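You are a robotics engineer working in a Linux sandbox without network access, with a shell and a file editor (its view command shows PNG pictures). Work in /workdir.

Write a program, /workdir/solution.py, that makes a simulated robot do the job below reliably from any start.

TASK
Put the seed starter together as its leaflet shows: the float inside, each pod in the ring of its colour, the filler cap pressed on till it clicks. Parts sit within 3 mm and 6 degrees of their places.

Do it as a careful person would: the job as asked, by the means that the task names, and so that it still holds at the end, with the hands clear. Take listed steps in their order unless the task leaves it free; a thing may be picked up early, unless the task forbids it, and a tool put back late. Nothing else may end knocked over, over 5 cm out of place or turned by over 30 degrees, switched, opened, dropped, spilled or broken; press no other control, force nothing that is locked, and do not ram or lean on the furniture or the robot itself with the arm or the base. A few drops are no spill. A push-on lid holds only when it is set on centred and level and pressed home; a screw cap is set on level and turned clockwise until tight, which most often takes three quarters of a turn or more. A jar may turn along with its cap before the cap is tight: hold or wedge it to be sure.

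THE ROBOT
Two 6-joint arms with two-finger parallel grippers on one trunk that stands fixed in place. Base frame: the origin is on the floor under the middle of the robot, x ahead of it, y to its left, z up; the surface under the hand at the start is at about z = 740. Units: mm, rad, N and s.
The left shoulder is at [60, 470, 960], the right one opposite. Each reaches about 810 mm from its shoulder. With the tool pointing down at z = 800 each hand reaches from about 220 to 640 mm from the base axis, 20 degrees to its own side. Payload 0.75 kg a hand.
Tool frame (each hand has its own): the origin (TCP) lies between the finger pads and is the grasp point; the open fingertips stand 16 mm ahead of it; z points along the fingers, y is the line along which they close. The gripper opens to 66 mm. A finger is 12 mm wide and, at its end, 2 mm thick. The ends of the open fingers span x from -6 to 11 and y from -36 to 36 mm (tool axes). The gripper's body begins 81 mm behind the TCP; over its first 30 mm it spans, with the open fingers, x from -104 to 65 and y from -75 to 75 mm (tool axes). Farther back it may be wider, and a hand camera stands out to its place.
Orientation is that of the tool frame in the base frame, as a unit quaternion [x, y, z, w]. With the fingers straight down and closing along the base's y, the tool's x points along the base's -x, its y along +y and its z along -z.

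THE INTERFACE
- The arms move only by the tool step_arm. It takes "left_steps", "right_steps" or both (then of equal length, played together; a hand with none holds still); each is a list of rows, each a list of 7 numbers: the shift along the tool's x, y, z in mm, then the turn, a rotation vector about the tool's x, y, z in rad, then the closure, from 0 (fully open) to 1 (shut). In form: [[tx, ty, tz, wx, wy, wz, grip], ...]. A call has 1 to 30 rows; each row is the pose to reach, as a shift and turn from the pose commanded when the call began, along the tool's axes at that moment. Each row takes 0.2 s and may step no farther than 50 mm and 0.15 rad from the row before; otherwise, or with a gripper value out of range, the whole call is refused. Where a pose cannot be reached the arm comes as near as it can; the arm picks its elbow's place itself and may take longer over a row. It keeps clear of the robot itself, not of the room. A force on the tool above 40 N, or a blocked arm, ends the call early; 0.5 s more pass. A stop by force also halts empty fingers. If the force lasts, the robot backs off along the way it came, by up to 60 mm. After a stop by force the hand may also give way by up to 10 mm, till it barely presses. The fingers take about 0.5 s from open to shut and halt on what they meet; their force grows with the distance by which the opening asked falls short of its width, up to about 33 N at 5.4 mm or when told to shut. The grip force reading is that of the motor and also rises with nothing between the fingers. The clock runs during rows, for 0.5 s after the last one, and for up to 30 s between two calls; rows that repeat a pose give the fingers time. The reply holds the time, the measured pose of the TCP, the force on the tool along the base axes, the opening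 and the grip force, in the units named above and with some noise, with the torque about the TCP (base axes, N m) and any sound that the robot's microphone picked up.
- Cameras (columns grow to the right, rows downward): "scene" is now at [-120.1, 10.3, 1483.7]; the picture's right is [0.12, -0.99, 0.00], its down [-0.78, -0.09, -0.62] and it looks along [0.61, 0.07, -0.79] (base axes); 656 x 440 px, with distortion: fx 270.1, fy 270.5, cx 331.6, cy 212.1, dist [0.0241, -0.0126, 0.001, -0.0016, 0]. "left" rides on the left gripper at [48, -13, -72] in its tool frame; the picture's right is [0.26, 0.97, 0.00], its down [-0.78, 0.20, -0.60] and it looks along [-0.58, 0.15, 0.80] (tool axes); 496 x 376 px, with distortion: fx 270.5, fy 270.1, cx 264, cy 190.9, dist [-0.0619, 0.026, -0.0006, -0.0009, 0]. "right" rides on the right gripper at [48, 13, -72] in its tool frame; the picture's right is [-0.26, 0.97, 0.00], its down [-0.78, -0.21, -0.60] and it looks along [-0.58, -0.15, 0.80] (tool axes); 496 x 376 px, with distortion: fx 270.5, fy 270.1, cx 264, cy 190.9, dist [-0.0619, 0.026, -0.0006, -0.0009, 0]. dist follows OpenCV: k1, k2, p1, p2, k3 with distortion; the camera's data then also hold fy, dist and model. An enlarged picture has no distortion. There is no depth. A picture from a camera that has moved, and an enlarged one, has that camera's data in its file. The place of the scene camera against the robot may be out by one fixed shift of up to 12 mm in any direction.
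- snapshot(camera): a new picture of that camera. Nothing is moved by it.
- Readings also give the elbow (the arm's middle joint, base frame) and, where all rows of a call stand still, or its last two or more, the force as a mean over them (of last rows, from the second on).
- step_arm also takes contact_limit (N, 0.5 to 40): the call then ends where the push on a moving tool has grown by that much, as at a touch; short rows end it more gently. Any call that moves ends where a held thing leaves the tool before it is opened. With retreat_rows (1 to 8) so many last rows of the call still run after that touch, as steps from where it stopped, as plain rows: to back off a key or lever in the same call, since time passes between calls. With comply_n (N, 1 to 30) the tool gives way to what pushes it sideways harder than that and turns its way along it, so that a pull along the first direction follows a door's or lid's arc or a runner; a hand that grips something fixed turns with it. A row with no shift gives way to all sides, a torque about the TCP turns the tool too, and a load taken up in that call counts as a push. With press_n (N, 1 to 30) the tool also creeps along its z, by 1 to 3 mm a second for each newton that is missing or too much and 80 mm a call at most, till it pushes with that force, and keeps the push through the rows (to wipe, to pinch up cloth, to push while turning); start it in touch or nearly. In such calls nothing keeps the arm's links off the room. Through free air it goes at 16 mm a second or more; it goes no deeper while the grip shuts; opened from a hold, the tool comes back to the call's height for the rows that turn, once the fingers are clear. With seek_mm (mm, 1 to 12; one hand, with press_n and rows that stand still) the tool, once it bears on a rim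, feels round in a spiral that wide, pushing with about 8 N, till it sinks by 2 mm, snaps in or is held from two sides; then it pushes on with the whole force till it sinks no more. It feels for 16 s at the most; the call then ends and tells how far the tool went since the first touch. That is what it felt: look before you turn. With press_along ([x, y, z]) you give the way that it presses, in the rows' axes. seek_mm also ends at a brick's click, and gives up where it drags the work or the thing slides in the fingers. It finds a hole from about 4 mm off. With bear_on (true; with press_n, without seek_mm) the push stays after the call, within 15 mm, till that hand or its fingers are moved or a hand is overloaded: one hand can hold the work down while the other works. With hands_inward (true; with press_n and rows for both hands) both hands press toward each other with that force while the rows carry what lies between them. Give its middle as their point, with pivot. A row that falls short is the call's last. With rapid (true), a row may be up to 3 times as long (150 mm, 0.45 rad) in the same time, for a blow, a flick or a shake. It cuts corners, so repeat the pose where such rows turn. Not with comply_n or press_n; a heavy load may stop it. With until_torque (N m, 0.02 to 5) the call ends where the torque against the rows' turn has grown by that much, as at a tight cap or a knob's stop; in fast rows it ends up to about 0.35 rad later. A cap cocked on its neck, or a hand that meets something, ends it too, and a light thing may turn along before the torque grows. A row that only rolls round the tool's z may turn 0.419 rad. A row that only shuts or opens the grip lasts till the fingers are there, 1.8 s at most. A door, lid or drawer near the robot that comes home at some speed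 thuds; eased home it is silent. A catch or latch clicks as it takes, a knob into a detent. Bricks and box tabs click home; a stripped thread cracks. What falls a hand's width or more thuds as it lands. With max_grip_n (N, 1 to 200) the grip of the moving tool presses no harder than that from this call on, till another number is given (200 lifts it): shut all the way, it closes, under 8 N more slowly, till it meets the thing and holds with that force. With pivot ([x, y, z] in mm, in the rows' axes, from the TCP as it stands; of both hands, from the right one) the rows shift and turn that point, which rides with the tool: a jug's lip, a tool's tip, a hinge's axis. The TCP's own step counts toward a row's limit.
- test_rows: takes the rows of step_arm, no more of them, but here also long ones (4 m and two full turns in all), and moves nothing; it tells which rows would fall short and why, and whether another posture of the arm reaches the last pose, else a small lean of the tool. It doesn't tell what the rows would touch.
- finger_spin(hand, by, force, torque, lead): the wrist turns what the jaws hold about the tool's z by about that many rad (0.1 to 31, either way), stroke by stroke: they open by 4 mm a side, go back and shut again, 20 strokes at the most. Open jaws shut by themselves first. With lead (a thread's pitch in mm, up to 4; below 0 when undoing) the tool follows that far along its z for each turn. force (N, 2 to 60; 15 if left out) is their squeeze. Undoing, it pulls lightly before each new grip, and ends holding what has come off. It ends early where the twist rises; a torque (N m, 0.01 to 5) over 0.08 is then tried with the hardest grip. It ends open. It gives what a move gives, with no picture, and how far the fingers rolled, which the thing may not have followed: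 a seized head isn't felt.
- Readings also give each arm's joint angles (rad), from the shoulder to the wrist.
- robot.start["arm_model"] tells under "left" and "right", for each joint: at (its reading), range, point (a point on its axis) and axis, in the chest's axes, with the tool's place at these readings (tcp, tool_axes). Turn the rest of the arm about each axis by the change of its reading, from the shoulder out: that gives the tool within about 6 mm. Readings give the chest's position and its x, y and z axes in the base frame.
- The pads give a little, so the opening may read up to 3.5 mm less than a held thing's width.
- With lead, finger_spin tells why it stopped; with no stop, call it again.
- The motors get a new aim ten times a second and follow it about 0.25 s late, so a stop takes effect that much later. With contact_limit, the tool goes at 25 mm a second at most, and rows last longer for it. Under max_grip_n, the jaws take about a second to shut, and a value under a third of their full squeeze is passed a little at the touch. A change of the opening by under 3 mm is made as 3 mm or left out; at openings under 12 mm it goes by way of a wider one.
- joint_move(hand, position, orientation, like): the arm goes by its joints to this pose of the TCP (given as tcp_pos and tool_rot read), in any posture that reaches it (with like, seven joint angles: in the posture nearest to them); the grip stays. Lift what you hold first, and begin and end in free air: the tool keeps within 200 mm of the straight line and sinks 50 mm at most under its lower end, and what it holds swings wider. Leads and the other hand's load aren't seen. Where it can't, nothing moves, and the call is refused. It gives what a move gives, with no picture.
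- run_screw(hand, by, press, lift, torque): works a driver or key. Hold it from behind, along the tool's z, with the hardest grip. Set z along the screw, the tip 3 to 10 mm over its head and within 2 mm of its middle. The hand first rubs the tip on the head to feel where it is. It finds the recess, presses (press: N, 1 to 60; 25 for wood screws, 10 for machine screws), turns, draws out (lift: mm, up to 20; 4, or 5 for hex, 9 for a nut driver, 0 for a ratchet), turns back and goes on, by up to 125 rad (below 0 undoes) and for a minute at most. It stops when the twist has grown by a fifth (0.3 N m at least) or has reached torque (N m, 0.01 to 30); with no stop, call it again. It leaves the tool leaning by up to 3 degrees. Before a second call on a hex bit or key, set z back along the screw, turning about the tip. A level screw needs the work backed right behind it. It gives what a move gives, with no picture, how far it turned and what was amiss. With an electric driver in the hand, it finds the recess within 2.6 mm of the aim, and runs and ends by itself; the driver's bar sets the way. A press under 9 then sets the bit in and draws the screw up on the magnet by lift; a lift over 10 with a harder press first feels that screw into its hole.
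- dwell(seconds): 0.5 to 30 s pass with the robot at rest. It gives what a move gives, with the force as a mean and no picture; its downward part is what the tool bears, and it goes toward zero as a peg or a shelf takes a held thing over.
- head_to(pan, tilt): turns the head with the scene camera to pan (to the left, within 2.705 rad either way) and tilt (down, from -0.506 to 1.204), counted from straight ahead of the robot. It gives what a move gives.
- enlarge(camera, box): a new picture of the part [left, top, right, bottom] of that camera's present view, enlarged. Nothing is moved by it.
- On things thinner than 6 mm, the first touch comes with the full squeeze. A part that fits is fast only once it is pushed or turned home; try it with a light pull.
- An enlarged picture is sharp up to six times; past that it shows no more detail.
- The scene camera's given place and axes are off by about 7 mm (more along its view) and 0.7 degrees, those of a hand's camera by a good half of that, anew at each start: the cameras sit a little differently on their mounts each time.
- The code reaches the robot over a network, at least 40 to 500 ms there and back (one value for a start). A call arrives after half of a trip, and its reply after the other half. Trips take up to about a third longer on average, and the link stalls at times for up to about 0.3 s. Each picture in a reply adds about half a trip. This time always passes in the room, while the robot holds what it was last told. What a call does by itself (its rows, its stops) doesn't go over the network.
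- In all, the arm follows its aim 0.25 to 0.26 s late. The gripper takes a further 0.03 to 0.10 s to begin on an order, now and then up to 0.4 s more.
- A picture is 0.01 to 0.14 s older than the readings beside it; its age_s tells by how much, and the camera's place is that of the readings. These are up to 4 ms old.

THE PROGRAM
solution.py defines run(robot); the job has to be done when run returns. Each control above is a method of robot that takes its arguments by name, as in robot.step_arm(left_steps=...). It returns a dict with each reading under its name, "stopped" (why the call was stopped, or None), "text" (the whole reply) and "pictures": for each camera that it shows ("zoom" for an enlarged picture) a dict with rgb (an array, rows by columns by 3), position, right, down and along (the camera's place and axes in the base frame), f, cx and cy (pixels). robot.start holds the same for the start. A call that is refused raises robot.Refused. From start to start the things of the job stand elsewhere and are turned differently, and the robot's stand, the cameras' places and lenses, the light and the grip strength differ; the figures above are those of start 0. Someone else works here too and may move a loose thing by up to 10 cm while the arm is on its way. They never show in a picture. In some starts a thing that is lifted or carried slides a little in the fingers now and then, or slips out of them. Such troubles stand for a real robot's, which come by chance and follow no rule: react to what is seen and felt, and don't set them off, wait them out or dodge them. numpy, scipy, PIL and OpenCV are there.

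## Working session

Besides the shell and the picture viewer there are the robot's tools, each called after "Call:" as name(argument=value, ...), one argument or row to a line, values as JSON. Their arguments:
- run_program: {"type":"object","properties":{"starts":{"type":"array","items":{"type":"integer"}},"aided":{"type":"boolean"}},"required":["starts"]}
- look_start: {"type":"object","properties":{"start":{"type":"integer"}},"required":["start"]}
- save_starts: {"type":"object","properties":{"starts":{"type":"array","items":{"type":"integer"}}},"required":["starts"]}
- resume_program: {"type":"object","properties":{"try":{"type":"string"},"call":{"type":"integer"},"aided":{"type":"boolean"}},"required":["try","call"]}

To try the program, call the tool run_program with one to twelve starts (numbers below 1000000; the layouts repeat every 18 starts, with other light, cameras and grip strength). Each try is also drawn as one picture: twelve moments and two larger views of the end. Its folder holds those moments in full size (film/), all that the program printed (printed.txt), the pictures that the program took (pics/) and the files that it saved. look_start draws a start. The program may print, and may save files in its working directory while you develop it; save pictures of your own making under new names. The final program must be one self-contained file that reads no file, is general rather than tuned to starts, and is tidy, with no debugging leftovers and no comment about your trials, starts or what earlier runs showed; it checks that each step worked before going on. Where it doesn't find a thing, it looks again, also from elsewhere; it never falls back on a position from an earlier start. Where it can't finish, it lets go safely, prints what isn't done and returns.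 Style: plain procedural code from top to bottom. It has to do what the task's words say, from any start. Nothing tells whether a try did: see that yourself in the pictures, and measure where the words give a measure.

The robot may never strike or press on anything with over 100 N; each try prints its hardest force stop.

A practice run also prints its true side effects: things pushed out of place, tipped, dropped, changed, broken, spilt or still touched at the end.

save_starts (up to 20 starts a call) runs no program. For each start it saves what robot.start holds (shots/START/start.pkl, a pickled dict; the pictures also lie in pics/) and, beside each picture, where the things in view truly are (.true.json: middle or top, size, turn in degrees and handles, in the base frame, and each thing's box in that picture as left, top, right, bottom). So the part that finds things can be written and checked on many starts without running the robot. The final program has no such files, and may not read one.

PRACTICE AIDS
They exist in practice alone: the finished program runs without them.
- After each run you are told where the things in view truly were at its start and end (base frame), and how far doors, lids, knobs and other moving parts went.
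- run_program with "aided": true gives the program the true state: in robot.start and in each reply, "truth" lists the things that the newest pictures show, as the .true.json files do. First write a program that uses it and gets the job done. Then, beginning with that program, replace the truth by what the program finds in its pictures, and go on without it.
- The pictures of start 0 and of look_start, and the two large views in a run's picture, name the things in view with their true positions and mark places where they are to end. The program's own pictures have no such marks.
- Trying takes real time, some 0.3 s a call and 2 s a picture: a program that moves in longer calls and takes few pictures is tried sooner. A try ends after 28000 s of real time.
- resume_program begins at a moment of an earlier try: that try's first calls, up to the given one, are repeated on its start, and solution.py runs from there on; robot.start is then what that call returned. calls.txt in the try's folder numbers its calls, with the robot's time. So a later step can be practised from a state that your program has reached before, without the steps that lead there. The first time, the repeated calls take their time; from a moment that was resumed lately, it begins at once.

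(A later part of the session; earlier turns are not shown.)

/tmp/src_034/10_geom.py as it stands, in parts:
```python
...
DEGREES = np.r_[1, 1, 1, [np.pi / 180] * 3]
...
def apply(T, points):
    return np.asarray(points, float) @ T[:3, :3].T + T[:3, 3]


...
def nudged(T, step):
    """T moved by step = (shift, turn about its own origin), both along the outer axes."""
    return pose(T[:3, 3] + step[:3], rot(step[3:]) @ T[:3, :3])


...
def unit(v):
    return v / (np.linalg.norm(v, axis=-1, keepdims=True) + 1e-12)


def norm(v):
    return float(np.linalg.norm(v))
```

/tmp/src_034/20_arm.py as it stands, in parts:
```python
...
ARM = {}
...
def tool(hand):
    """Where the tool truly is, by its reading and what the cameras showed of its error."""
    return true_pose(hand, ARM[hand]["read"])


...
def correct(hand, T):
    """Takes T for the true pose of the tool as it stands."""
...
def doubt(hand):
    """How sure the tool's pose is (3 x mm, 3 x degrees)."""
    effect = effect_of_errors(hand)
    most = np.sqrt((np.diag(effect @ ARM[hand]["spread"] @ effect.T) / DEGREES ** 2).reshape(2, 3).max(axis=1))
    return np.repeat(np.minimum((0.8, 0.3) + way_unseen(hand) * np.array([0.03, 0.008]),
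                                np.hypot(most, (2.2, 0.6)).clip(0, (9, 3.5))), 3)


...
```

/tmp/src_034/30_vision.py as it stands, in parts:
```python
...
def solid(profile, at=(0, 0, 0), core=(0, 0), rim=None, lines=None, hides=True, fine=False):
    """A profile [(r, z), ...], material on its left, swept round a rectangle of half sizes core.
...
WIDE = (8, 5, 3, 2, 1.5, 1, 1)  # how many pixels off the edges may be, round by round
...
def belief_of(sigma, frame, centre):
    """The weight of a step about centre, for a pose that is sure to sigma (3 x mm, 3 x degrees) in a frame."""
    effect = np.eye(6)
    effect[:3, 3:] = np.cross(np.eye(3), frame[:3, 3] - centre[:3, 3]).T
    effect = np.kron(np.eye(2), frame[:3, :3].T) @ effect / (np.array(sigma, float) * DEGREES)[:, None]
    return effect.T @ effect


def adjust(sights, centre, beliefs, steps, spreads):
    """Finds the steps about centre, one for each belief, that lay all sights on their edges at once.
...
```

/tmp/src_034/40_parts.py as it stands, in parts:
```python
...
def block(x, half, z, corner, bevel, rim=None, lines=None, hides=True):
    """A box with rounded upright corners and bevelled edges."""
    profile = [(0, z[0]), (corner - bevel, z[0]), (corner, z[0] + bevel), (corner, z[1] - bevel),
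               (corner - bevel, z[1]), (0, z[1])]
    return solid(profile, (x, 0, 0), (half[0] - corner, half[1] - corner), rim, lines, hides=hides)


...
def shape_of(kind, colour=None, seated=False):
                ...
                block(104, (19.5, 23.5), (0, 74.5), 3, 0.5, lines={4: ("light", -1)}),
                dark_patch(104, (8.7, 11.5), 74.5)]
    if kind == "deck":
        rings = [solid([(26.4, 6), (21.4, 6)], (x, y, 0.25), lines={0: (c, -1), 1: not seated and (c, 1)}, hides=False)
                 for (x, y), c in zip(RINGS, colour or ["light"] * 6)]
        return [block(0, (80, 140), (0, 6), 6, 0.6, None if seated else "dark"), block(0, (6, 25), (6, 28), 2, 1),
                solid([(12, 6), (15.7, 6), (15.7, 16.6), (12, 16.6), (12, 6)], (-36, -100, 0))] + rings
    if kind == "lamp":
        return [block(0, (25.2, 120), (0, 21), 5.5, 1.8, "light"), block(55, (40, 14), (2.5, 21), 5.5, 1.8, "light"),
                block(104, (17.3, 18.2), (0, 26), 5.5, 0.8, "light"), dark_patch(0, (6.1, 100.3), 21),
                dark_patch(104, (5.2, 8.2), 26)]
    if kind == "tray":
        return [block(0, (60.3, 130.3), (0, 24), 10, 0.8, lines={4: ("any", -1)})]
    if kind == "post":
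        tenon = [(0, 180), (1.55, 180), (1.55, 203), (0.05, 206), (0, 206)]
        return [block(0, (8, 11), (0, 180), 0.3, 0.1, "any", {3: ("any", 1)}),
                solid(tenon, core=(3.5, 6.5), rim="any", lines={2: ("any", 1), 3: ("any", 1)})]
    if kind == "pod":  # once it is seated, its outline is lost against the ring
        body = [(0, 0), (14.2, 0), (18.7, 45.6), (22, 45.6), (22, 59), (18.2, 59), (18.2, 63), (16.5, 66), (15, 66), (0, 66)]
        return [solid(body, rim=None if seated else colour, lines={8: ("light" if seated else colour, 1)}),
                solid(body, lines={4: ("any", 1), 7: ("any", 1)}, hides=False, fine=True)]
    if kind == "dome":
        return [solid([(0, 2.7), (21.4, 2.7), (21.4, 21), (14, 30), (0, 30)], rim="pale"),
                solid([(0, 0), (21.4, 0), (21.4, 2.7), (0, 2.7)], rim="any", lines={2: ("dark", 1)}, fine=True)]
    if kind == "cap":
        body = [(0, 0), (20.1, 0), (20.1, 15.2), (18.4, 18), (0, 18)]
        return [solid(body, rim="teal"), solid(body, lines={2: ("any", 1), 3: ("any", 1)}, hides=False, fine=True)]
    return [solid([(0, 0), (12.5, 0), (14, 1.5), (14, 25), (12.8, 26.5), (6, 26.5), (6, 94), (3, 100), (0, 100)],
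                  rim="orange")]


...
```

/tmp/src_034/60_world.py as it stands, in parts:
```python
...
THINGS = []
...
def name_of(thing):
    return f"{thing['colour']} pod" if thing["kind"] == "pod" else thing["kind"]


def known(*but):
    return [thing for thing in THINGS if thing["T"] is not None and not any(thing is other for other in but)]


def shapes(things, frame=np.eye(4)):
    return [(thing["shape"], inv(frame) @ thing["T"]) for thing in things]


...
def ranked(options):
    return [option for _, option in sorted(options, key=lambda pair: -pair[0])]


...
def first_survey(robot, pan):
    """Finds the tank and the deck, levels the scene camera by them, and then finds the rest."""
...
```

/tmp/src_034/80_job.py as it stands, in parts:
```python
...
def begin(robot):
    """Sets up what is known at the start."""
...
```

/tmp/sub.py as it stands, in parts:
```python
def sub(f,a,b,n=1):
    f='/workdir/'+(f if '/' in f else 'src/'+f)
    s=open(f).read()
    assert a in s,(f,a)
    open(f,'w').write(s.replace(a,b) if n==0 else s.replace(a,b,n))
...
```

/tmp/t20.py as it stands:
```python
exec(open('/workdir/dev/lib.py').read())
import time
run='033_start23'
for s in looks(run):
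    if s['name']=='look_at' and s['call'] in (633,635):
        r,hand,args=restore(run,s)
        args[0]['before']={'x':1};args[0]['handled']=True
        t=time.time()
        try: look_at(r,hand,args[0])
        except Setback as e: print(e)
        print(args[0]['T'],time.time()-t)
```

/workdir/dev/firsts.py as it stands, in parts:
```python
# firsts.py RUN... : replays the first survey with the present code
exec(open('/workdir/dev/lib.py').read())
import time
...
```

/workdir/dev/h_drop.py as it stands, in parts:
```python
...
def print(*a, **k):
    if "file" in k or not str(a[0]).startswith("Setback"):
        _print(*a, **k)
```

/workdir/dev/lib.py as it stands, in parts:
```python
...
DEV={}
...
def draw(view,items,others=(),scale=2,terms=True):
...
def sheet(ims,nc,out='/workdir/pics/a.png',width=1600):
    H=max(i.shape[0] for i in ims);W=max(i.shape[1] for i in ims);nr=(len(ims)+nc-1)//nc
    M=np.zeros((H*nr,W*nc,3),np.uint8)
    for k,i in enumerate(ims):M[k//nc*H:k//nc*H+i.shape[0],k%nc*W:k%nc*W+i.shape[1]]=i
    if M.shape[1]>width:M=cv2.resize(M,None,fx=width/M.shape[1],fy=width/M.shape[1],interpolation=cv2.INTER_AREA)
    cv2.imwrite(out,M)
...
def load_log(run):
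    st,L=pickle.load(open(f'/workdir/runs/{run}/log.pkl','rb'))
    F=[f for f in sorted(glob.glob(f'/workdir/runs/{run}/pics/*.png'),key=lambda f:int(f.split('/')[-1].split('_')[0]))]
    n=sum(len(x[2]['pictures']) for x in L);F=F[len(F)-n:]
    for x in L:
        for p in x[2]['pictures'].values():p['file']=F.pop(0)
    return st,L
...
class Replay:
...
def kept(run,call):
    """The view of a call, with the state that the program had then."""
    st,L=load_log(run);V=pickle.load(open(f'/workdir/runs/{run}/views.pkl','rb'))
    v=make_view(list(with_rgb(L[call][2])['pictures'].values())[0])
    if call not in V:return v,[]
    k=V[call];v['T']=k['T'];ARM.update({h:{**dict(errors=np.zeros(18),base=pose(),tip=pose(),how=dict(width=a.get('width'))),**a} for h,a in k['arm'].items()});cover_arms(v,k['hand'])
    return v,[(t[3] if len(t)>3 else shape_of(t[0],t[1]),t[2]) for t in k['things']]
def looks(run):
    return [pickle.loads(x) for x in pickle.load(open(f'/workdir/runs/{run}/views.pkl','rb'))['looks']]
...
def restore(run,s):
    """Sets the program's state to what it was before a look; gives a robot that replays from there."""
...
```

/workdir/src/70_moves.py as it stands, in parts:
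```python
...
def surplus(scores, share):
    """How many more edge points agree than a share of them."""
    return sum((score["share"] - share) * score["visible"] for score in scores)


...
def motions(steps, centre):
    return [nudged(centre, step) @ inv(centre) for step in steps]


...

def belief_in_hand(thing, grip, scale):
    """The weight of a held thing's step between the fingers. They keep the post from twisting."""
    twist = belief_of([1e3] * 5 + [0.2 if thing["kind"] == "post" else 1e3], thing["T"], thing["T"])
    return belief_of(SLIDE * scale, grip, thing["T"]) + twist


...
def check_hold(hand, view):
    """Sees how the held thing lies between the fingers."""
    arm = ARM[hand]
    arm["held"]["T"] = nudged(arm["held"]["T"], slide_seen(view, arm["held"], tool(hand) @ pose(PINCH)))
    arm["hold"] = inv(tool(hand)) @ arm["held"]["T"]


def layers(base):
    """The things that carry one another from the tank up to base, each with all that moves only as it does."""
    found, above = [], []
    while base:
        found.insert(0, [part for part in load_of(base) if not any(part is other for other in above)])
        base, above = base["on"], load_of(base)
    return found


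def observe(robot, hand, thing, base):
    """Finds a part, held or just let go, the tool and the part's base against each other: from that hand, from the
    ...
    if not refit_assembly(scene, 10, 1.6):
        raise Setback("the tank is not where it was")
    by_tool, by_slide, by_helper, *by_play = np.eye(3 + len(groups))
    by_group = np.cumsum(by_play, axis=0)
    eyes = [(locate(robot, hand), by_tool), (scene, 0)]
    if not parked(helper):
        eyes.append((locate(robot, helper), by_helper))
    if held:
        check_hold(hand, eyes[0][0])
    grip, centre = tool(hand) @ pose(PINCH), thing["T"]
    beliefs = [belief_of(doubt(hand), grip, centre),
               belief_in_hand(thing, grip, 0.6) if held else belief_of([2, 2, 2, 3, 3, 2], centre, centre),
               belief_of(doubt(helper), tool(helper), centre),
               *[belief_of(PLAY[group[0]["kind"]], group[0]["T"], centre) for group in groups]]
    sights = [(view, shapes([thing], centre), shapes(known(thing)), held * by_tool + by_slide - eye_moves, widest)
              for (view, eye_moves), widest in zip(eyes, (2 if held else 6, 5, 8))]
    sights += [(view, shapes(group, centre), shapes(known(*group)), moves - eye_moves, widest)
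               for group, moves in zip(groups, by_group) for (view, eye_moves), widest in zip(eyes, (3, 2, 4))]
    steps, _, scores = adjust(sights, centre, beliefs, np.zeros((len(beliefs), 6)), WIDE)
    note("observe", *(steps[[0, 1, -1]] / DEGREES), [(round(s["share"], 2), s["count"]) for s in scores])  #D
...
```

View /workdir/pics/a.png

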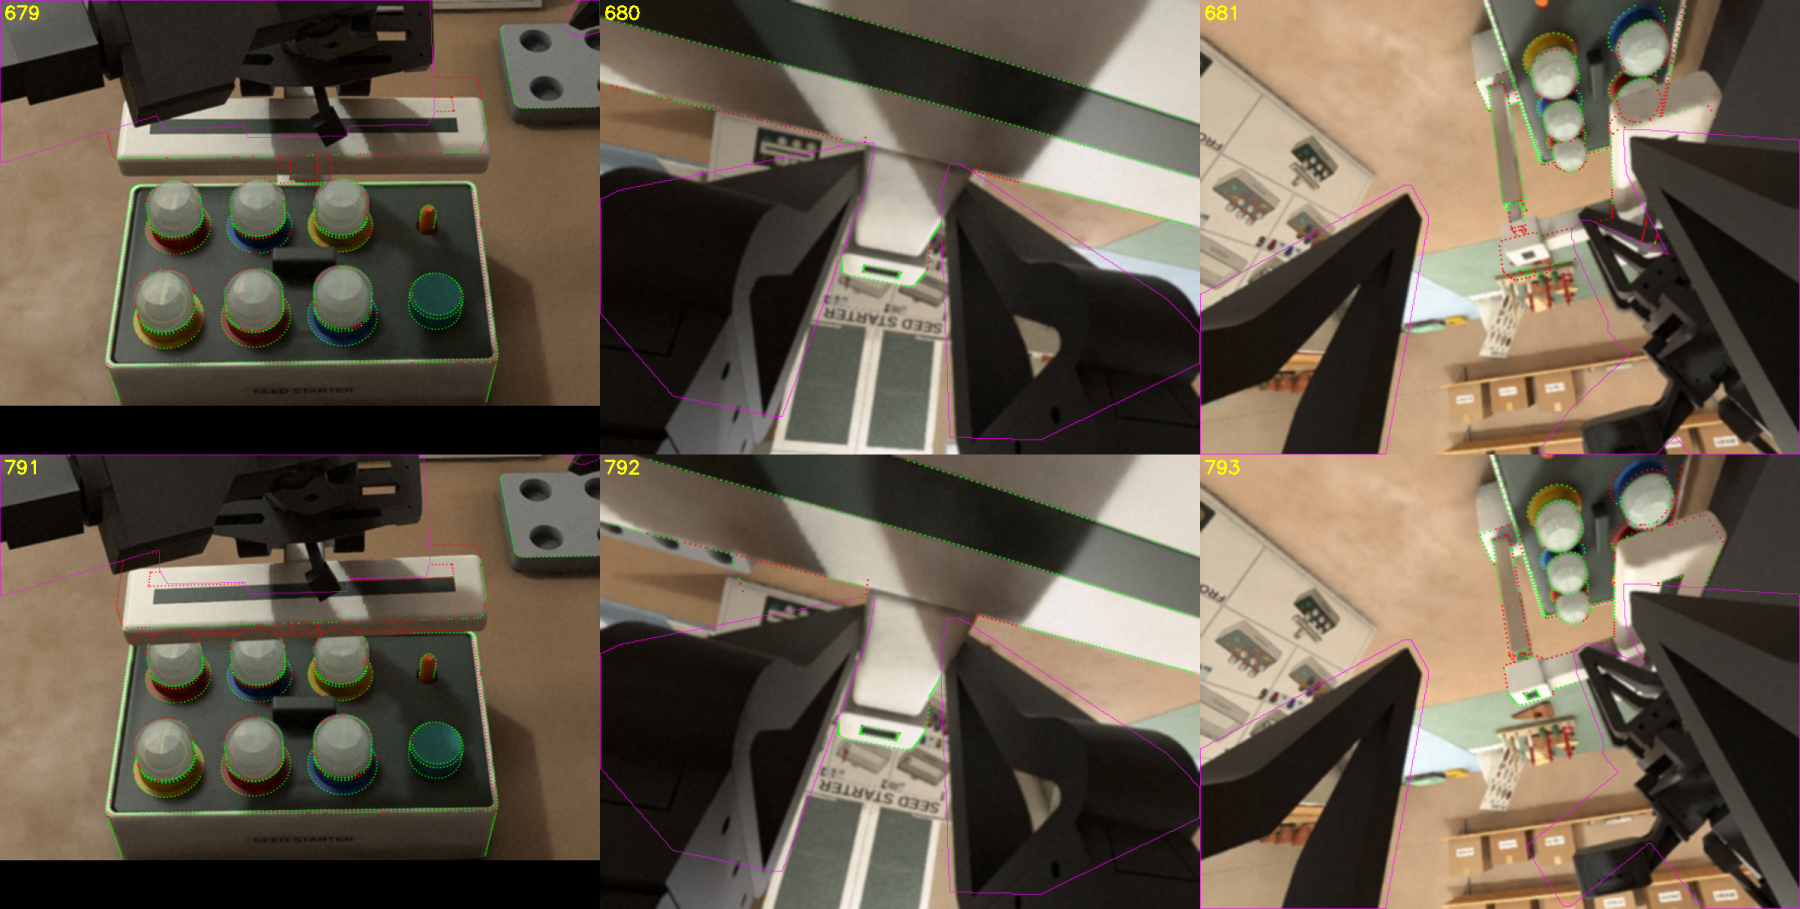

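```bash
cd /workdir; grep -n "^WIDE\|^FAINT" src/*.py; grep -n "^def fit_from_afar" -A14 src/30_vision.py; grep -n "^def weight_of" -A4 src/30_vision.py; sed -n 60,114p src/20_arm.py; for d in runs/034_start* runs/028_start*; do echo -n "$(basename $d): "; awk '/===== lamp/{f=1} f&&/\] observe/{print}' $d/notes.txt | head -3 | sed 's/.*\] ((/(/' | awk '{printf "%s %s %s %s %s %s | ", $1,$2,$3,$4,$5,$6}'; echo; done
```

```text
src/30_vision.py:121:WIDE = (8, 5, 3, 2, 1.5, 1, 1)  # how many pixels off the edges may be, round by round
src/30_vision.py:122:FAINT = ("pale", "faint")  # edges that many a light leaves unseen; they count less
348:def fit_from_afar(view, group, T, sigma, others, search):
349-    """As a fit from afar may catch the wrong one of two edges, it is made again with a short reach."""
350-    far = fit(view, group, T, sigma, others, search, WIDE)
351-    near = [fit(view, group, start, sigma, others, search, WIDE[2:]) for start in (T, far["T"]) if far["share"] < 0.85]
352-    return max([far, *near], key=weight_of)
353-
343:def weight_of(found):
344-    """How much speaks for a fit."""
345-    return found["strength"] * found["visible"] ** 0.5 if found else 0
346-
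347-
    return np.c_[effect_of_joints(hand, arm["q"], (0, 0, 0)), base, np.kron(np.eye(2), arm["read"][:3, :3])]


def true_pose(hand, read):
    T = expected(hand, read)
    return pose(T[:3, 3] + ARM[hand]["shift"], T[:3, :3] @ ARM[hand]["twist"])


def joints(hand, T):
    """The joint readings for a true tool pose, and the wrist's distance from the shoulder."""
    arm = ARM[hand]
    T = pose(T[:3, 3] - arm["shift"], T[:3, :3] @ arm["twist"].T)
    q, stretch = backward(hand, inv(arm["base"]) @ T @ inv(arm["tip"]))
    return q - arm["errors"][:6], stretch


def tool(hand):
    """Where the tool truly is, by its reading and what the cameras showed of its error."""
    return true_pose(hand, ARM[hand]["read"])


def learn(hand, T):
    """Updates the arm's errors by a sighting of the tool at T. A surprising sighting counts less."""
    arm, effect = ARM[hand], effect_of_errors(hand)
    surprise, spread = difference(T, expected(hand, arm["read"])), effect @ arm["spread"] @ effect.T
    noise = np.diag((SIGHTING * DEGREES) ** 2)
    noise *= max(1, surprise @ np.linalg.solve(spread + noise, surprise) / 5)
    gain = arm["spread"] @ effect.T @ inv(spread + noise)
    arm["sightings"] += 1
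    arm["errors"], arm["spread"] = arm["errors"] + gain @ surprise, arm["spread"] - gain @ effect @ arm["spread"]
    arm["base"], arm["tip"] = nudged(pose(MIDDLE), arm["errors"][6:12]) @ pose(-MIDDLE), nudged(pose(), arm["errors"][12:])


def correct(hand, T):
    """Takes T for the true pose of the tool as it stands."""
    arm, guess = ARM[hand], expected(hand, ARM[hand]["read"])
    arm["shift"], arm["twist"] = T[:3, 3] - guess[:3, 3], guess[:3, :3].T @ T[:3, :3]
    arm["seen"] = arm["read"]
    if arm["held"]:
        arm["held"]["T"] = T @ arm["hold"]


def way_unseen(hand):
    """How far the tool went since it was last seen."""
    step = difference(ARM[hand]["read"], ARM[hand]["seen"])
    return norm(step[:3]) + 300 * norm(step[3:])


def doubt(hand):
    """How sure the tool's pose is (3 x mm, 3 x degrees)."""
    effect = effect_of_errors(hand)
    most = np.sqrt((np.diag(effect @ ARM[hand]["spread"] @ effect.T) / DEGREES ** 2).reshape(2, 3).max(axis=1))
    return np.repeat(np.minimum((0.8, 0.3) + way_unseen(hand) * np.array([0.03, 0.008]),
                                np.hypot(most, (2.2, 0.6)).clip(0, (9, 3.5))), 3)

034_start75: (0.76 247) (0.30 51) (0.88 107) | (0.78 257) (0.34 59) (0.83 105) | (0.77 248) (0.31 53) (0.85 108) | 
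034_start76: (0.83 343) (0.30 48) (0.84 101) | (0.83 343) (0.32 53) (0.84 109) | (0.87 357) (0.33 56) (0.85 106) | 
034_start77: (0.74 260) (0.71 46) (0.81 92) | (0.70 248) (0.72 48) (0.79 94) | (0.68 244) (0.72 48) (0.80 98) | 
034_start78: (0.69 259) (0.33 56) (0.85 114) | (0.70 266) (0.32 56) (0.81 103) | (0.82 294) (0.31 55) (0.85 114) | 
034_start79: (0.83 337) (0.50 78) (0.31 36) | (0.83 338) (0.37 70) (0.38 51) | (0.86 350) (0.43 73) (0.39 53) | 
034_start80: (0.84 357) (0.32 55) (0.85 136) | (0.86 363) (0.32 56) (0.86 141) | (0.88 374) (0.31 53) (0.88 136) | 
034_start81: (0.82 326) (0.32 55) (0.87 109) | (0.85 337) (0.32 56) (0.78 100) | (0.84 333) (0.31 54) (0.84 109) | 
034_start82: (0.84 320) (0.34 63) (0.80 92) | (0.81 311) (0.36 67) (0.82 101) | (0.81 311) (0.36 69) (0.85 114) | 
034_start83: (0.84 320) (0.46 111) (0.79 110) | (0.83 318) (0.44 108) (0.70 90) | (0.84 319) (0.42 104) (0.70 88) | 
034_start84: (0.83 329) (0.32 57) (0.69 69) | (0.83 330) (0.32 59) (0.67 72) | (0.85 338) (0.31 59) (0.74 88) | 
034_start85: (0.78 268) (0.31 54) (0.87 122) | (0.79 271) (0.31 55) (0.83 112) | (0.78 265) (0.29 51) (0.83 109) | 
034_start86: (0.83 330) (0.29 47) (0.82 116) | (0.83 332) (0.29 48) (0.71 95) | (0.87 346) (0.30 47) (0.71 94) | 
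028_start58: (0.82 268) (0.31 54) (0.87 121) | (0.80 261) (0.35 73) (0.87 123) | (0.80 262) (0.32 61) (0.88 122) | 
028_start64: (0.77 268) (0.31 54) (0.59 60) | (0.78 270) (0.30 51) (0.57 59) | (0.79 274) (0.29 50) (0.68 79) | 
028_start65: (0.77 255) (0.32 54) (0.88 126) | (0.77 254) (0.31 51) (0.82 115) | (0.77 252) (0.31 55) (0.81 110) | 
028_start66: (0.87 348) (0.31 54) (0.86 128) | (0.84 334) (0.32 57) (0.80 119) | (0.83 332) (0.31 54) (0.81 120) | 
028_start67: (0.83 298) (0.33 59) (0.82 136) | (0.83 296) (0.32 61) (0.81 130) | (0.88 272) (0.47 112) (0.86 143) | 
028_start68: (0.82 303) (0.32 54) (0.81 118) | (0.82 302) (0.32 54) (0.81 109) | (0.81 297) (0.32 56) (0.81 106) | 
028_start69: 
028_start70: (0.79 283) (0.27 45) (0.54 77) | (0.81 286) (0.31 55) (0.54 75) | (0.80 283) (0.31 53) (0.47 64) | 
028_start71: (0.78 240) (0.49 119) (0.77 105) | (0.79 242) (0.48 116) (0.81 107) | (0.79 244) (0.47 114) (0.81 110) | 
028_start72: (0.75 311) (0.29 47) (0.84 114) | (0.73 302) (0.31 53) (0.77 101) | (0.72 301) (0.31 52) (0.79 102) | 
028_start73: 
028_start74: (0.80 244) (0.35 67) (0.90 140) | (0.82 250) (0.33 65) (0.89 132) | (0.83 252) (0.34 65) (0.86 123) | 
```

```bash
cd /workdir; python3 - <<'EOF'
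exec(open('/workdir/dev/lib.py').read())
run='034_start76'
st,L=load_log(run)
S=[s for s in looks(run) if s['name']=='observe' and s['things'][s['args'][0]]['kind']=='lamp']
c=[s['call'] for s in S];print(c)
ims=[]
for k in (c[1],c[-1],c[1]+2,c[-1]+2):
    v,items=kept(run,k);im=draw(v,items,scale=2)
    im=cv2.resize(im,(900,int(900*im.shape[0]/im.shape[1])),interpolation=cv2.INTER_AREA);cv2.putText(im,str(k),(5,25),0,0.8,(0,255,255),2);ims.append(im)
sheet(ims,2,width=1800)
EOF
awk '/===== lamp/{f=1} f&&/\] observe/{print}' runs/034_start76/notes.txt | cut -c1-330
```

```text
[626, 632, 636, 640, 646]
[629 703s] observe [-1.0 2.6 -0.8 0.6 -0.1 0.4] [-0.1 -0.4 0.1 0.4 0.1 0.4] [-0.1 0.6 -0.1 -0.1 -0.0 0.1] ((0.83 343) (0.30 48) (0.84 101) (0.00 0) (0.85 1507) (0.85 386) (0.00 0) (0.90 26) (0.94 113))
[635 707s] observe [-0.1 -0.3 -0.0 0.0 -0.0 0.3] [-0.1 -0.2 0.1 0.2 0.0 0.2] [-0.0 0.1 0.0 -0.1 -0.0 0.2] ((0.83 343) (0.32 53) (0.84 109) (0.00 0) (0.85 1504) (0.83 345) (0.00 0) (0.90 18) (0.95 92))
[639 710s] observe [-0.1 0.0 -0.1 0.1 0.0 0.0] [-0.1 -0.2 0.1 0.2 0.0 0.2] [0.3 -0.8 0.1 0.1 0.1 0.1] ((0.87 357) (0.33 56) (0.85 106) (0.00 0) (0.84 1501) (0.85 338) (0.00 0) (1.00 12) (0.98 85))
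[643 712s] observe [0.3 -0.5 0.2 -0.1 0.2 0.0] [0.1 -0.0 -0.1 -0.0 -0.1 -0.1] [-2.9 -1.9 -0.1 0.4 -1.0 0.3] ((0.85 340) (0.41 76) (0.85 118) (0.00 0) (0.84 1360) (0.82 266) (0.60 19) (0.00 0) (0.94 77))
[649 719s] observe [-2.0 0.1 -2.1 -0.1 -0.5 -0.1] [-0.5 0.7 -3.8 -0.8 -1.5 -0.8] [-0.3 0.7 -0.9 -0.2 -0.1 0.0] ((0.91 407) (0.48 107) (0.89 160) (1.00 5) (0.84 1366) (0.86 277) (0.86 18) (0.00 0) (0.97 66))
```

View /workdir/pics/a.png

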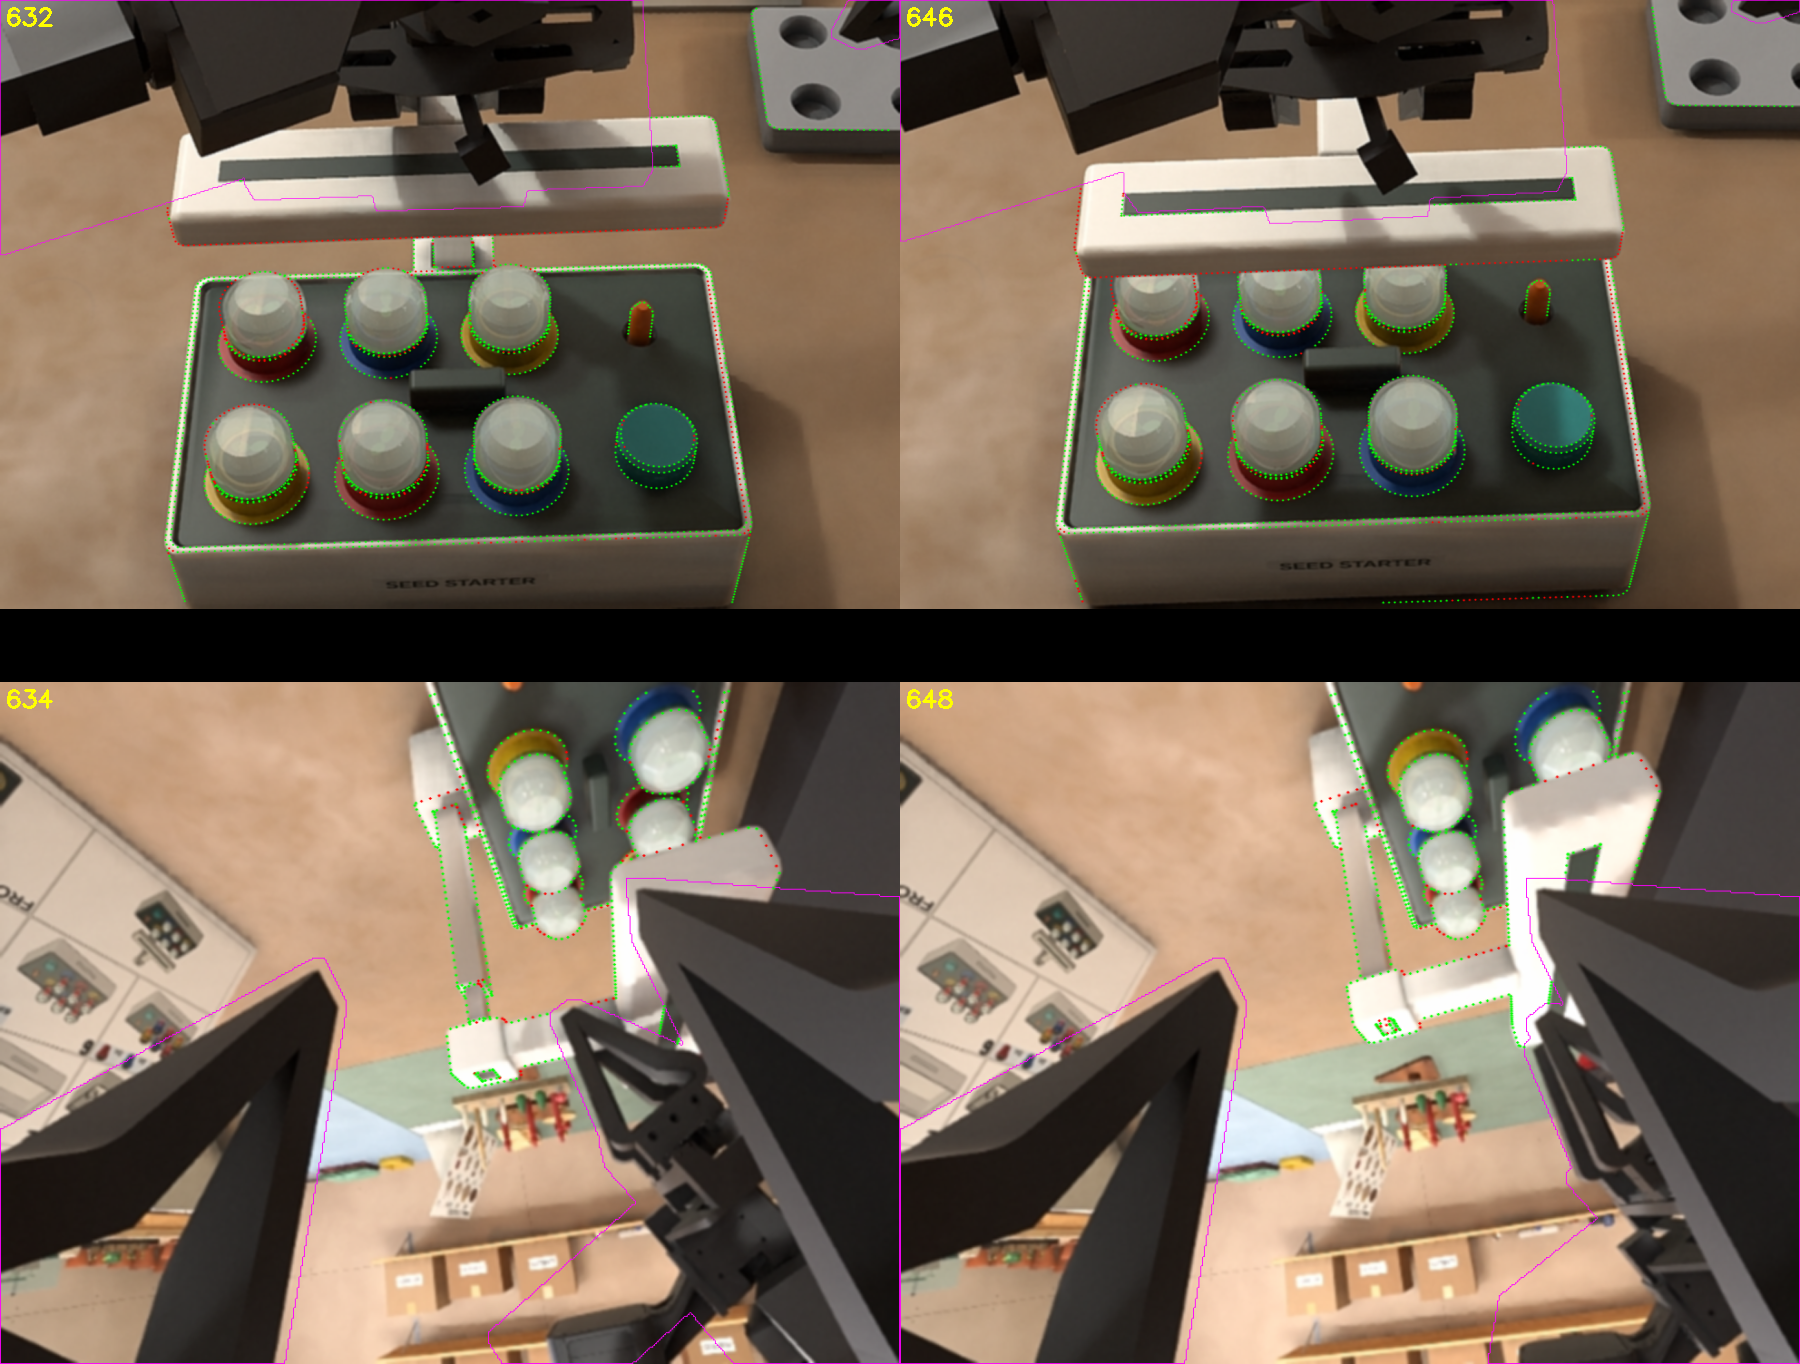

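```bash
cd /workdir; sed -n 66,84p src/30_vision.py; cat > /tmp/t22.py <<'EOF'
exec(open('/workdir/dev/lib.py').read())
import time,os,io
variant=sys.argv[1];LAST={}
def note(*a):
    if a[0]=='observe':LAST['s']=a[-1]
_so=shape_of
def shape_of(kind,colour=None,seated=False):
    s=_so(kind,colour,seated)
    if kind=='lamp':
        if 'any' in variant:s[0]['rim']='any'
        if 'line' in variant:s[0]['lines']={3:('light',-1)}
        if 'split' in variant:
            s[0]['rim']=None
            s+=[solid([(5.5,10),(5.5,19.2),(3.7,21),(0,21)],core=(19.7,114.5),rim='light',hides=False),
                solid([(0,0),(3.7,0),(5.5,1.8),(5.5,10)],core=(19.7,114.5),rim='any',hides=False)]
    return s
rng=np.random.default_rng(0);good=[];t0=time.time()
for run in sys.argv[2:]:
    S=[s for s in looks(run) if s['name']=='observe' and s['things'][s['args'][0]]['kind']=='lamp']
    if not S:continue
    s=S[0];res=[]
    for k in range(6):
        r,hand,args=restore(run,s);seen=ARM[hand]['seen']
        off=np.r_[unit(rng.normal(size=3))*12,unit(rng.normal(size=3))*0.03]*(k>0)
        correct(hand,nudged(tool(hand),off));ARM[hand]['seen']=seen
        try:observe(r,hand,*args)
        except Setback as e:pass
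        res.append((apply(args[0]['T'],(104,0,0)),LAST['s'][1][0],LAST['s'][2][0]))
    ref=max(res,key=lambda x:x[1]+x[2])[0]
    good+=[norm(x[0]-ref)<3 for x in res]
    print(run,ref,' '.join('%.1f(%.2f %.2f)'%(norm(x[0]-ref),*x[1:]) for x in res))
print(variant,np.mean(good),time.time()-t0)
EOF
R="034_start79 034_start76 034_start83 034_start84 028_start64 028_start70 034_start77"
export OMP_NUM_THREADS=1 OPENBLAS_NUM_THREADS=1
(python3 /tmp/t22.py v0 $R > /tmp/o0; python3 /tmp/t22.py any $R > /tmp/o2 ) & (python3 /tmp/t22.py split $R > /tmp/o1; python3 /tmp/t22.py any_line $R > /tmp/o3); wait; cat /tmp/o0 /tmp/o1 /tmp/o2 /tmp/o3
```

```text
        points = np.c_[base + way * profile[i, 0], np.full(len(way), profile[i, 1])]
        tangents = np.c_[-way[:, 1], way[:, 0], np.zeros(len(way))]
        faces = [np.c_[way * normal[k, 0], np.full(len(way), normal[k, 1])] for k in (before, after)]
        seen = [np.sum(face * unit(eye - points), axis=1) for face in faces]
        if part["rim"] and step[before, 0] * step[after, 1] - step[before, 1] * step[after, 0] > 0:
            keep = seen[0] * seen[1] < 0
            found.append((points[keep], tangents[keep], (faces[0] + faces[1])[keep], part["rim"], True))
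        if line:
            keep = (seen[0] > 0.03) & (seen[1] > 0.03) if line[0] == "any" or before == after \
                else seen[0 if line[1] > 0 else 1] > 0.03
            k = before if line[1] > 0 else after
            out = np.c_[way * step[k, 0], np.full(len(way), step[k, 1])] * line[1]
            found.append((points[keep], tangents[keep], out[keep], line[0], False))
    for k in range(len(step) if part["rim"] else 0):
        if normal[k, 0] < 0.2:
            continue
        length = norm(profile[k + 1] - profile[k])
        count = int(round(length / spacing))
        run = profile[k] + (np.arange(count)[:, None] + 0.5) / max(count, 1) * (profile[k + 1] - profile[k])
034_start79 [ 418.94   15.26 1002.11] 12.1(0.50 0.31) 21.7(0.42 0.18) 0.0(0.37 0.59) 24.0(0.45 0.17) 15.9(0.54 0.18) 1.0(0.33 0.59)
034_start76 [ 421.35   22.03 1004.9 ] 0.0(0.30 0.84) 4.5(0.44 0.39) 4.6(0.43 0.42) 1.7(0.31 0.81) 14.6(0.32 0.45) 4.6(0.43 0.39)
034_start83 [ 421.58   31.38 1004.45] 0.0(0.46 0.79) 6.5(0.33 0.74) 9.2(0.33 0.23) 0.7(0.42 0.78) 0.9(0.43 0.77) 6.8(0.15 0.72)
034_start84 [ 417.67   20.84 1003.4 ] 0.6(0.32 0.69) 10.1(0.31 0.40) 6.9(0.23 0.67) 0.0(0.35 0.73) 3.3(0.16 0.61) 1.6(0.31 0.66)
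028_start64 [ 421.26   16.64 1004.68] 1.1(0.31 0.59) 0.0(0.33 0.63) 0.9(0.31 0.59) 17.8(0.26 0.18) 5.8(0.32 0.20) 0.7(0.30 0.63)
028_start70 [420.41  14.1  997.7 ] 0.6(0.27 0.54) 1.9(0.28 0.50) 12.0(0.44 0.19) 0.7(0.32 0.49) 20.2(0.45 0.26) 0.0(0.32 0.51)
034_start77 [424.    23.99 999.09] 0.7(0.71 0.81) 0.9(0.71 0.83) 1.6(0.65 0.85) 0.0(0.70 0.86) 4.5(0.39 0.64) 1.8(0.71 0.82)
v0 0.5476190476190477 65.32851099967957
034_start79 [ 419.05   14.64 1002.82] 5.6(0.68 0.69) 21.4(0.53 0.22) 0.0(0.93 0.68) 24.7(0.53 0.23) 15.1(0.21 0.18) 1.0(0.90 0.67)
034_start76 [ 421.08   21.88 1005.03] 0.0(0.94 0.86) 4.7(0.60 0.45) 5.5(0.51 0.41) 0.6(0.95 0.82) 13.7(0.43 0.49) 5.5(0.51 0.36)
034_start83 [ 421.56   31.53 1003.8 ] 1.0(0.89 0.82) 6.1(0.71 0.79) 12.2(0.80 0.31) 4.0(0.70 0.83) 0.0(0.94 0.82) 4.7(0.82 0.80)
034_start84 [ 418.21   19.94 1004.13] 0.0(0.93 0.75) 6.5(0.46 0.42) 7.6(0.37 0.52) 0.5(0.84 0.78) 1.9(0.86 0.69) 2.3(0.90 0.72)
028_start64 [ 421.68   16.25 1004.4 ] 1.6(0.93 0.62) 1.6(0.84 0.66) 0.0(0.94 0.64) 17.9(0.35 0.19) 5.5(0.49 0.21) 1.8(0.90 0.39)
028_start70 [420.24  13.62 998.53] 0.2(0.89 0.64) 10.8(0.73 0.49) 16.4(0.51 0.19) 0.0(0.93 0.61) 17.4(0.59 0.28) 0.8(0.91 0.63)
034_start77 [422.74  24.11 999.81] 0.4(0.95 0.82) 1.0(0.96 0.84) 0.0(0.92 0.88) 1.8(0.80 0.81) 5.9(0.41 0.68) 0.7(0.93 0.83)
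split 0.5238095238095238 61.97488713264465
034_start79 [ 419.06   14.63 1002.76] 5.8(0.70 0.62) 24.7(0.58 0.21) 0.0(0.97 0.68) 21.6(0.59 0.25) 15.7(0.33 0.18) 1.0(0.93 0.67)
034_start76 [ 421.17   21.82 1004.93] 0.0(0.99 0.87) 4.5(0.62 0.48) 5.5(0.53 0.45) 1.6(0.96 0.82) 14.7(0.49 0.48) 5.6(0.51 0.38)
034_start83 [ 421.27   31.59 1004.7 ] 0.0(0.96 0.84) 6.5(0.73 0.80) 8.9(0.86 0.25) 0.4(0.94 0.81) 1.0(0.97 0.82) 5.7(0.80 0.80)
034_start84 [ 418.08   19.9  1004.17] 0.0(0.97 0.74) 4.3(0.45 0.36) 2.9(0.49 0.49) 1.0(0.69 0.79) 3.6(0.77 0.70) 2.2(0.92 0.70)
028_start64 [ 421.3   16.7 1004.9] 1.1(0.99 0.65) 0.5(1.00 0.57) 0.0(1.00 0.66) 16.9(0.40 0.21) 9.6(0.49 0.23) 0.9(0.99 0.50)
028_start70 [420.15  13.62 998.3 ] 0.0(0.94 0.64) 1.7(0.82 0.60) 16.5(0.51 0.23) 0.2(0.96 0.60) 19.6(0.63 0.19) 2.1(0.82 0.64)
034_start77 [423.29  24.49 999.47] 0.9(0.98 0.82) 0.0(0.99 0.84) 4.7(0.27 0.80) 1.2(0.97 0.79) 5.2(0.41 0.68) 1.3(0.97 0.83)
any 0.5476190476190477 61.117764711380005
034_start79 [ 418.42   14.74 1003.47] 6.9(0.52 0.59) 25.1(0.37 0.19) 0.0(0.80 0.60) 21.4(0.34 0.19) 17.8(0.18 0.16) 0.7(0.75 0.60)
034_start76 [ 420.97   22.02 1005.6 ] 0.6(0.65 0.75) 4.6(0.46 0.40) 5.4(0.38 0.41) 0.0(0.79 0.73) 14.7(0.34 0.38) 6.0(0.39 0.35)
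034_start83 [ 421.33   31.62 1004.57] 0.0(0.70 0.75) 8.4(0.56 0.70) 0.8(0.66 0.70) 0.4(0.66 0.73) 0.9(0.71 0.66) 5.7(0.56 0.71)
034_start84 [ 418.67   20.46 1003.75] 0.9(0.64 0.67) 5.8(0.27 0.31) 1.2(0.39 0.27) 0.0(0.79 0.71) 1.9(0.63 0.67) 2.5(0.68 0.66)
028_start64 [ 421.24   16.46 1005.02] 1.0(0.67 0.58) 0.0(0.80 0.65) 0.7(0.75 0.62) 14.1(0.63 0.13) 5.0(0.34 0.29) 5.5(0.68 0.24)
028_start70 [420.54  13.76 998.29] 0.5(0.62 0.54) 1.6(0.64 0.53) 16.2(0.39 0.19) 0.0(0.85 0.51) 18.7(0.39 0.23) 0.6(0.63 0.55)
034_start77 [422.76  24.08 999.87] 0.4(0.88 0.71) 0.6(0.86 0.75) 0.0(0.88 0.77) 1.7(0.51 0.67) 6.8(0.40 0.52) 0.8(0.83 0.71)
any_line 0.5952380952380952 65.81113386154175
```

```bash
cd /workdir; cat > /tmp/e3.py <<'EOF'
exec(open('/tmp/sub.py').read())
sub('40_parts.py', '''        return [block(0, (25.2, 120), (0, 21), 5.5, 1.8, "light"), block(55, (40, 14), (2.5, 21), 5.5, 1.8, "light"),
''', '''        return [block(0, (25.2, 120), (0, 21), 5.5, 1.8), block(55, (40, 14), (2.5, 21), 5.5, 1.8, "light"),
                solid([(0, 0), (3.7, 0), (5.5, 1.8), (5.5, 10)], core=(19.7, 114.5), rim="any", hides=False),
                solid([(5.5, 10), (5.5, 19.2), (3.7, 21), (0, 21)], core=(19.7, 114.5), rim="light", hides=False),
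''')
sub('40_parts.py', '''(21.4, 2.7), (0, 2.7)], rim="any", lines''', '''(21.4, 2.7), (0, 2.7)], lines''')
sub('70_moves.py', '''def belief_in_hand(thing, grip, scale):
    """The weight of a held thing's step between the fingers. They keep the post from twisting."""
''', '''def belief_in_hand(thing, grip, scale):
    """The weight of a held thing's step between the fingers. They keep the post from twisting. A dome looks much
    the same when it is tilted, so it takes more to believe that."""
    scale = scale * np.array([1, 1, 1, 0.5, 0.4, 0.5]) if thing["kind"] == "dome" else scale
''')
sub('70_moves.py', '''def layers(base):''', '''def locate_by_load(hand, views):
    """Corrects the pose of a tool whose load blocks its camera, if other views show that load well off its place."""
    thing = ARM[hand]["held"]
    centre = thing["T"]
    sights = [(view, shapes([thing], centre), shapes(known(thing)), [1], np.inf) for view in views]
    *_, scores = adjust(sights, centre, [belief_of(doubt(hand), tool(hand), centre)], [np.zeros(6)], (2, 1.5, 1))
    results = [(surplus(scores, 0.5) + 12, np.zeros(6))]
    for shift in sorted(product((0, -11, 11), repeat=3), key=norm):
        if surplus(scores, 0.82) > 0:
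            break
        steps, _, scores = adjust(sights, centre, [belief_of([7, 7, 7, 1.5, 1.5, 1.5], tool(hand), centre)],
                                  [np.r_[shift, 0, 0, 0]], WIDE)
        results.append((surplus(scores, 0.5), steps[0]))
    step = ranked(results)[0]
    note("by load", step / DEGREES, [round(r[0]) for r in results])  #D
    if step.any():
        correct(hand, motions([step], centre)[0] @ tool(hand))


def layers(base):''')
sub('70_moves.py', '''        check_hold(hand, eyes[0][0])
''', '''        check_hold(hand, eyes[0][0])
        if len(eyes) > 2 and eyes[0][0]["score"]["count"] < 50:
            locate_by_load(hand, [view for view, _ in eyes[1:]])
''')
EOF
python3 /tmp/e3.py
export OMP_NUM_THREADS=1 OPENBLAS_NUM_THREADS=1
python3 /tmp/t22.py v0 034_start79 034_start76 034_start83 034_start84 > /tmp/o0 & python3 /tmp/t22.py v0 028_start64 028_start70 034_start77 034_start78 > /tmp/o1; wait; cat /tmp/o0 /tmp/o1
```

```text
034_start79 [ 419.24   14.48 1002.78] 0.9(0.91 0.64) 0.4(0.90 0.59) 0.0(0.94 0.68) 0.2(0.89 0.60) 0.9(0.92 0.65) 0.5(0.91 0.67)
034_start76 [ 421.3    21.99 1004.73] 0.4(0.94 0.86) 0.4(0.90 0.70) 0.2(0.95 0.71) 0.0(0.98 0.83) 3.3(0.89 0.79) 0.2(0.92 0.70)
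034_start83 [ 421.5    32.15 1003.63] 1.3(0.90 0.82) 2.2(0.87 0.79) 2.0(0.88 0.80) 1.2(0.87 0.82) 0.0(0.90 0.83) 3.4(0.89 0.80)
034_start84 [ 418.15   20.26 1003.83] 0.4(0.93 0.76) 2.2(0.95 0.62) 1.9(0.90 0.71) 0.0(0.97 0.77) 0.8(0.93 0.71) 1.5(0.91 0.71)
v0 0.9166666666666666 48.14857745170593
028_start64 [ 420.94   16.69 1005.11] 0.7(0.93 0.63) 0.1(0.93 0.64) 0.0(0.95 0.66) 1.7(0.93 0.62) 1.7(0.93 0.66) 0.2(0.94 0.66)
028_start70 [420.19  13.85 997.58] 0.8(0.89 0.65) 0.6(0.91 0.54) 0.7(0.92 0.54) 0.0(0.94 0.61) 3.6(0.87 0.56) 1.0(0.88 0.54)
034_start77 [424.65  23.85 998.07] 2.4(0.95 0.83) 3.7(0.93 0.82) 2.1(0.96 0.83) 2.0(0.95 0.82) 0.0(0.93 0.87) 5.0(0.92 0.83)
034_start78 [ 424.57   20.06 1005.79] 0.5(0.94 0.89) 0.3(0.91 0.77) 1.6(0.94 0.77) 0.0(0.99 0.91) 1.1(0.88 0.82) 1.3(0.92 0.87)
v0 0.875 53.2034227848053
```

```bash
cd /workdir; cat > /tmp/t23.py <<'EOF'
exec(open('/workdir/dev/lib.py').read())
import re
def note(*a):
    if a[0]=='found' and a[1]=='lamp':print('   new',a[2],'%.1f share %.2f %d %.2f'%a[4:8])
for run in sys.argv[1:]:
    r=Replay(run);DEV['log']=r.L
    txt=open(f'/workdir/runs/{run}/notes.txt').read()
    print(run,re.search(r'found lamp.*',txt).group(0)[11:])
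    k=next(i for i,x in enumerate(r.L) if x[0]=='head_to')
    s=looks(run)[0]
    begin(type('R',(),dict(start=dict(r.L[k-1][2],arm_model=r.start['arm_model']))))
    r.i=k
    first_survey(r,0)
    print('   missing',[name_of(t) for t in THINGS if t['T'] is None]) if len(known())<len(THINGS) else 0
EOF
export OMP_NUM_THREADS=1 OPENBLAS_NUM_THREADS=1
python3 /tmp/t23.py $(cd runs; ls -d 034_*) > /tmp/o0 2>&1 & python3 /tmp/t23.py $(cd runs; ls -d 028_*) > /tmp/o1 2>&1; wait; cat /tmp/o0 /tmp/o1 | paste - - | sed 's/\[[-0-9. ]* 1.0\]//' | cut -c1-170;  python3 /tmp/t20.py | grep -E "attitude|lies"
```

```text
034_start75 [622.6 352.5 739.6]  11.11 0.97 230 0.77 False	Traceback (most recent call last):
  File "/tmp/t23.py", line 11, in <module>	    begin(type('R',(),dict(start=dict(r.L[k-1][2],arm_model=r.start['arm_model']))))
    ~~~~~^^^^^^^^^^^^^^^^^^^^^^^^^^^^^^^^^^^^^^^^^^^^^^^^^^^^^^^^^^^^^^^^^^^^^^^^^^^	  File "/workdir/src/80_job.py", line 554, in begin
    take_in(robot.start)	    ~~~~~~~^^^^^^^^^^^^^
  File "/workdir/src/20_arm.py", line 127, in take_in	    arm["angles"] = reply[hand + "_joint angles"]
                    ~~~~~^^^^^^^^^^^^^^^^^^^^^^^^	KeyError: 'left_joint angles'
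028_start58 [661.7 383.0 739.8]  -17.86 0.94 217 0.74 False	Traceback (most recent call last):
  File "/tmp/t23.py", line 11, in <module>	    begin(type('R',(),dict(start=dict(r.L[k-1][2],arm_model=r.start['arm_model']))))
    ~~~~~^^^^^^^^^^^^^^^^^^^^^^^^^^^^^^^^^^^^^^^^^^^^^^^^^^^^^^^^^^^^^^^^^^^^^^^^^^^	  File "/workdir/src/80_job.py", line 554, in begin
    take_in(robot.start)	    ~~~~~~~^^^^^^^^^^^^^
  File "/workdir/src/20_arm.py", line 127, in take_in	    arm["angles"] = reply[hand + "_joint angles"]
                    ~~~~~^^^^^^^^^^^^^^^^^^^^^^^^	KeyError: 'left_joint angles'
```

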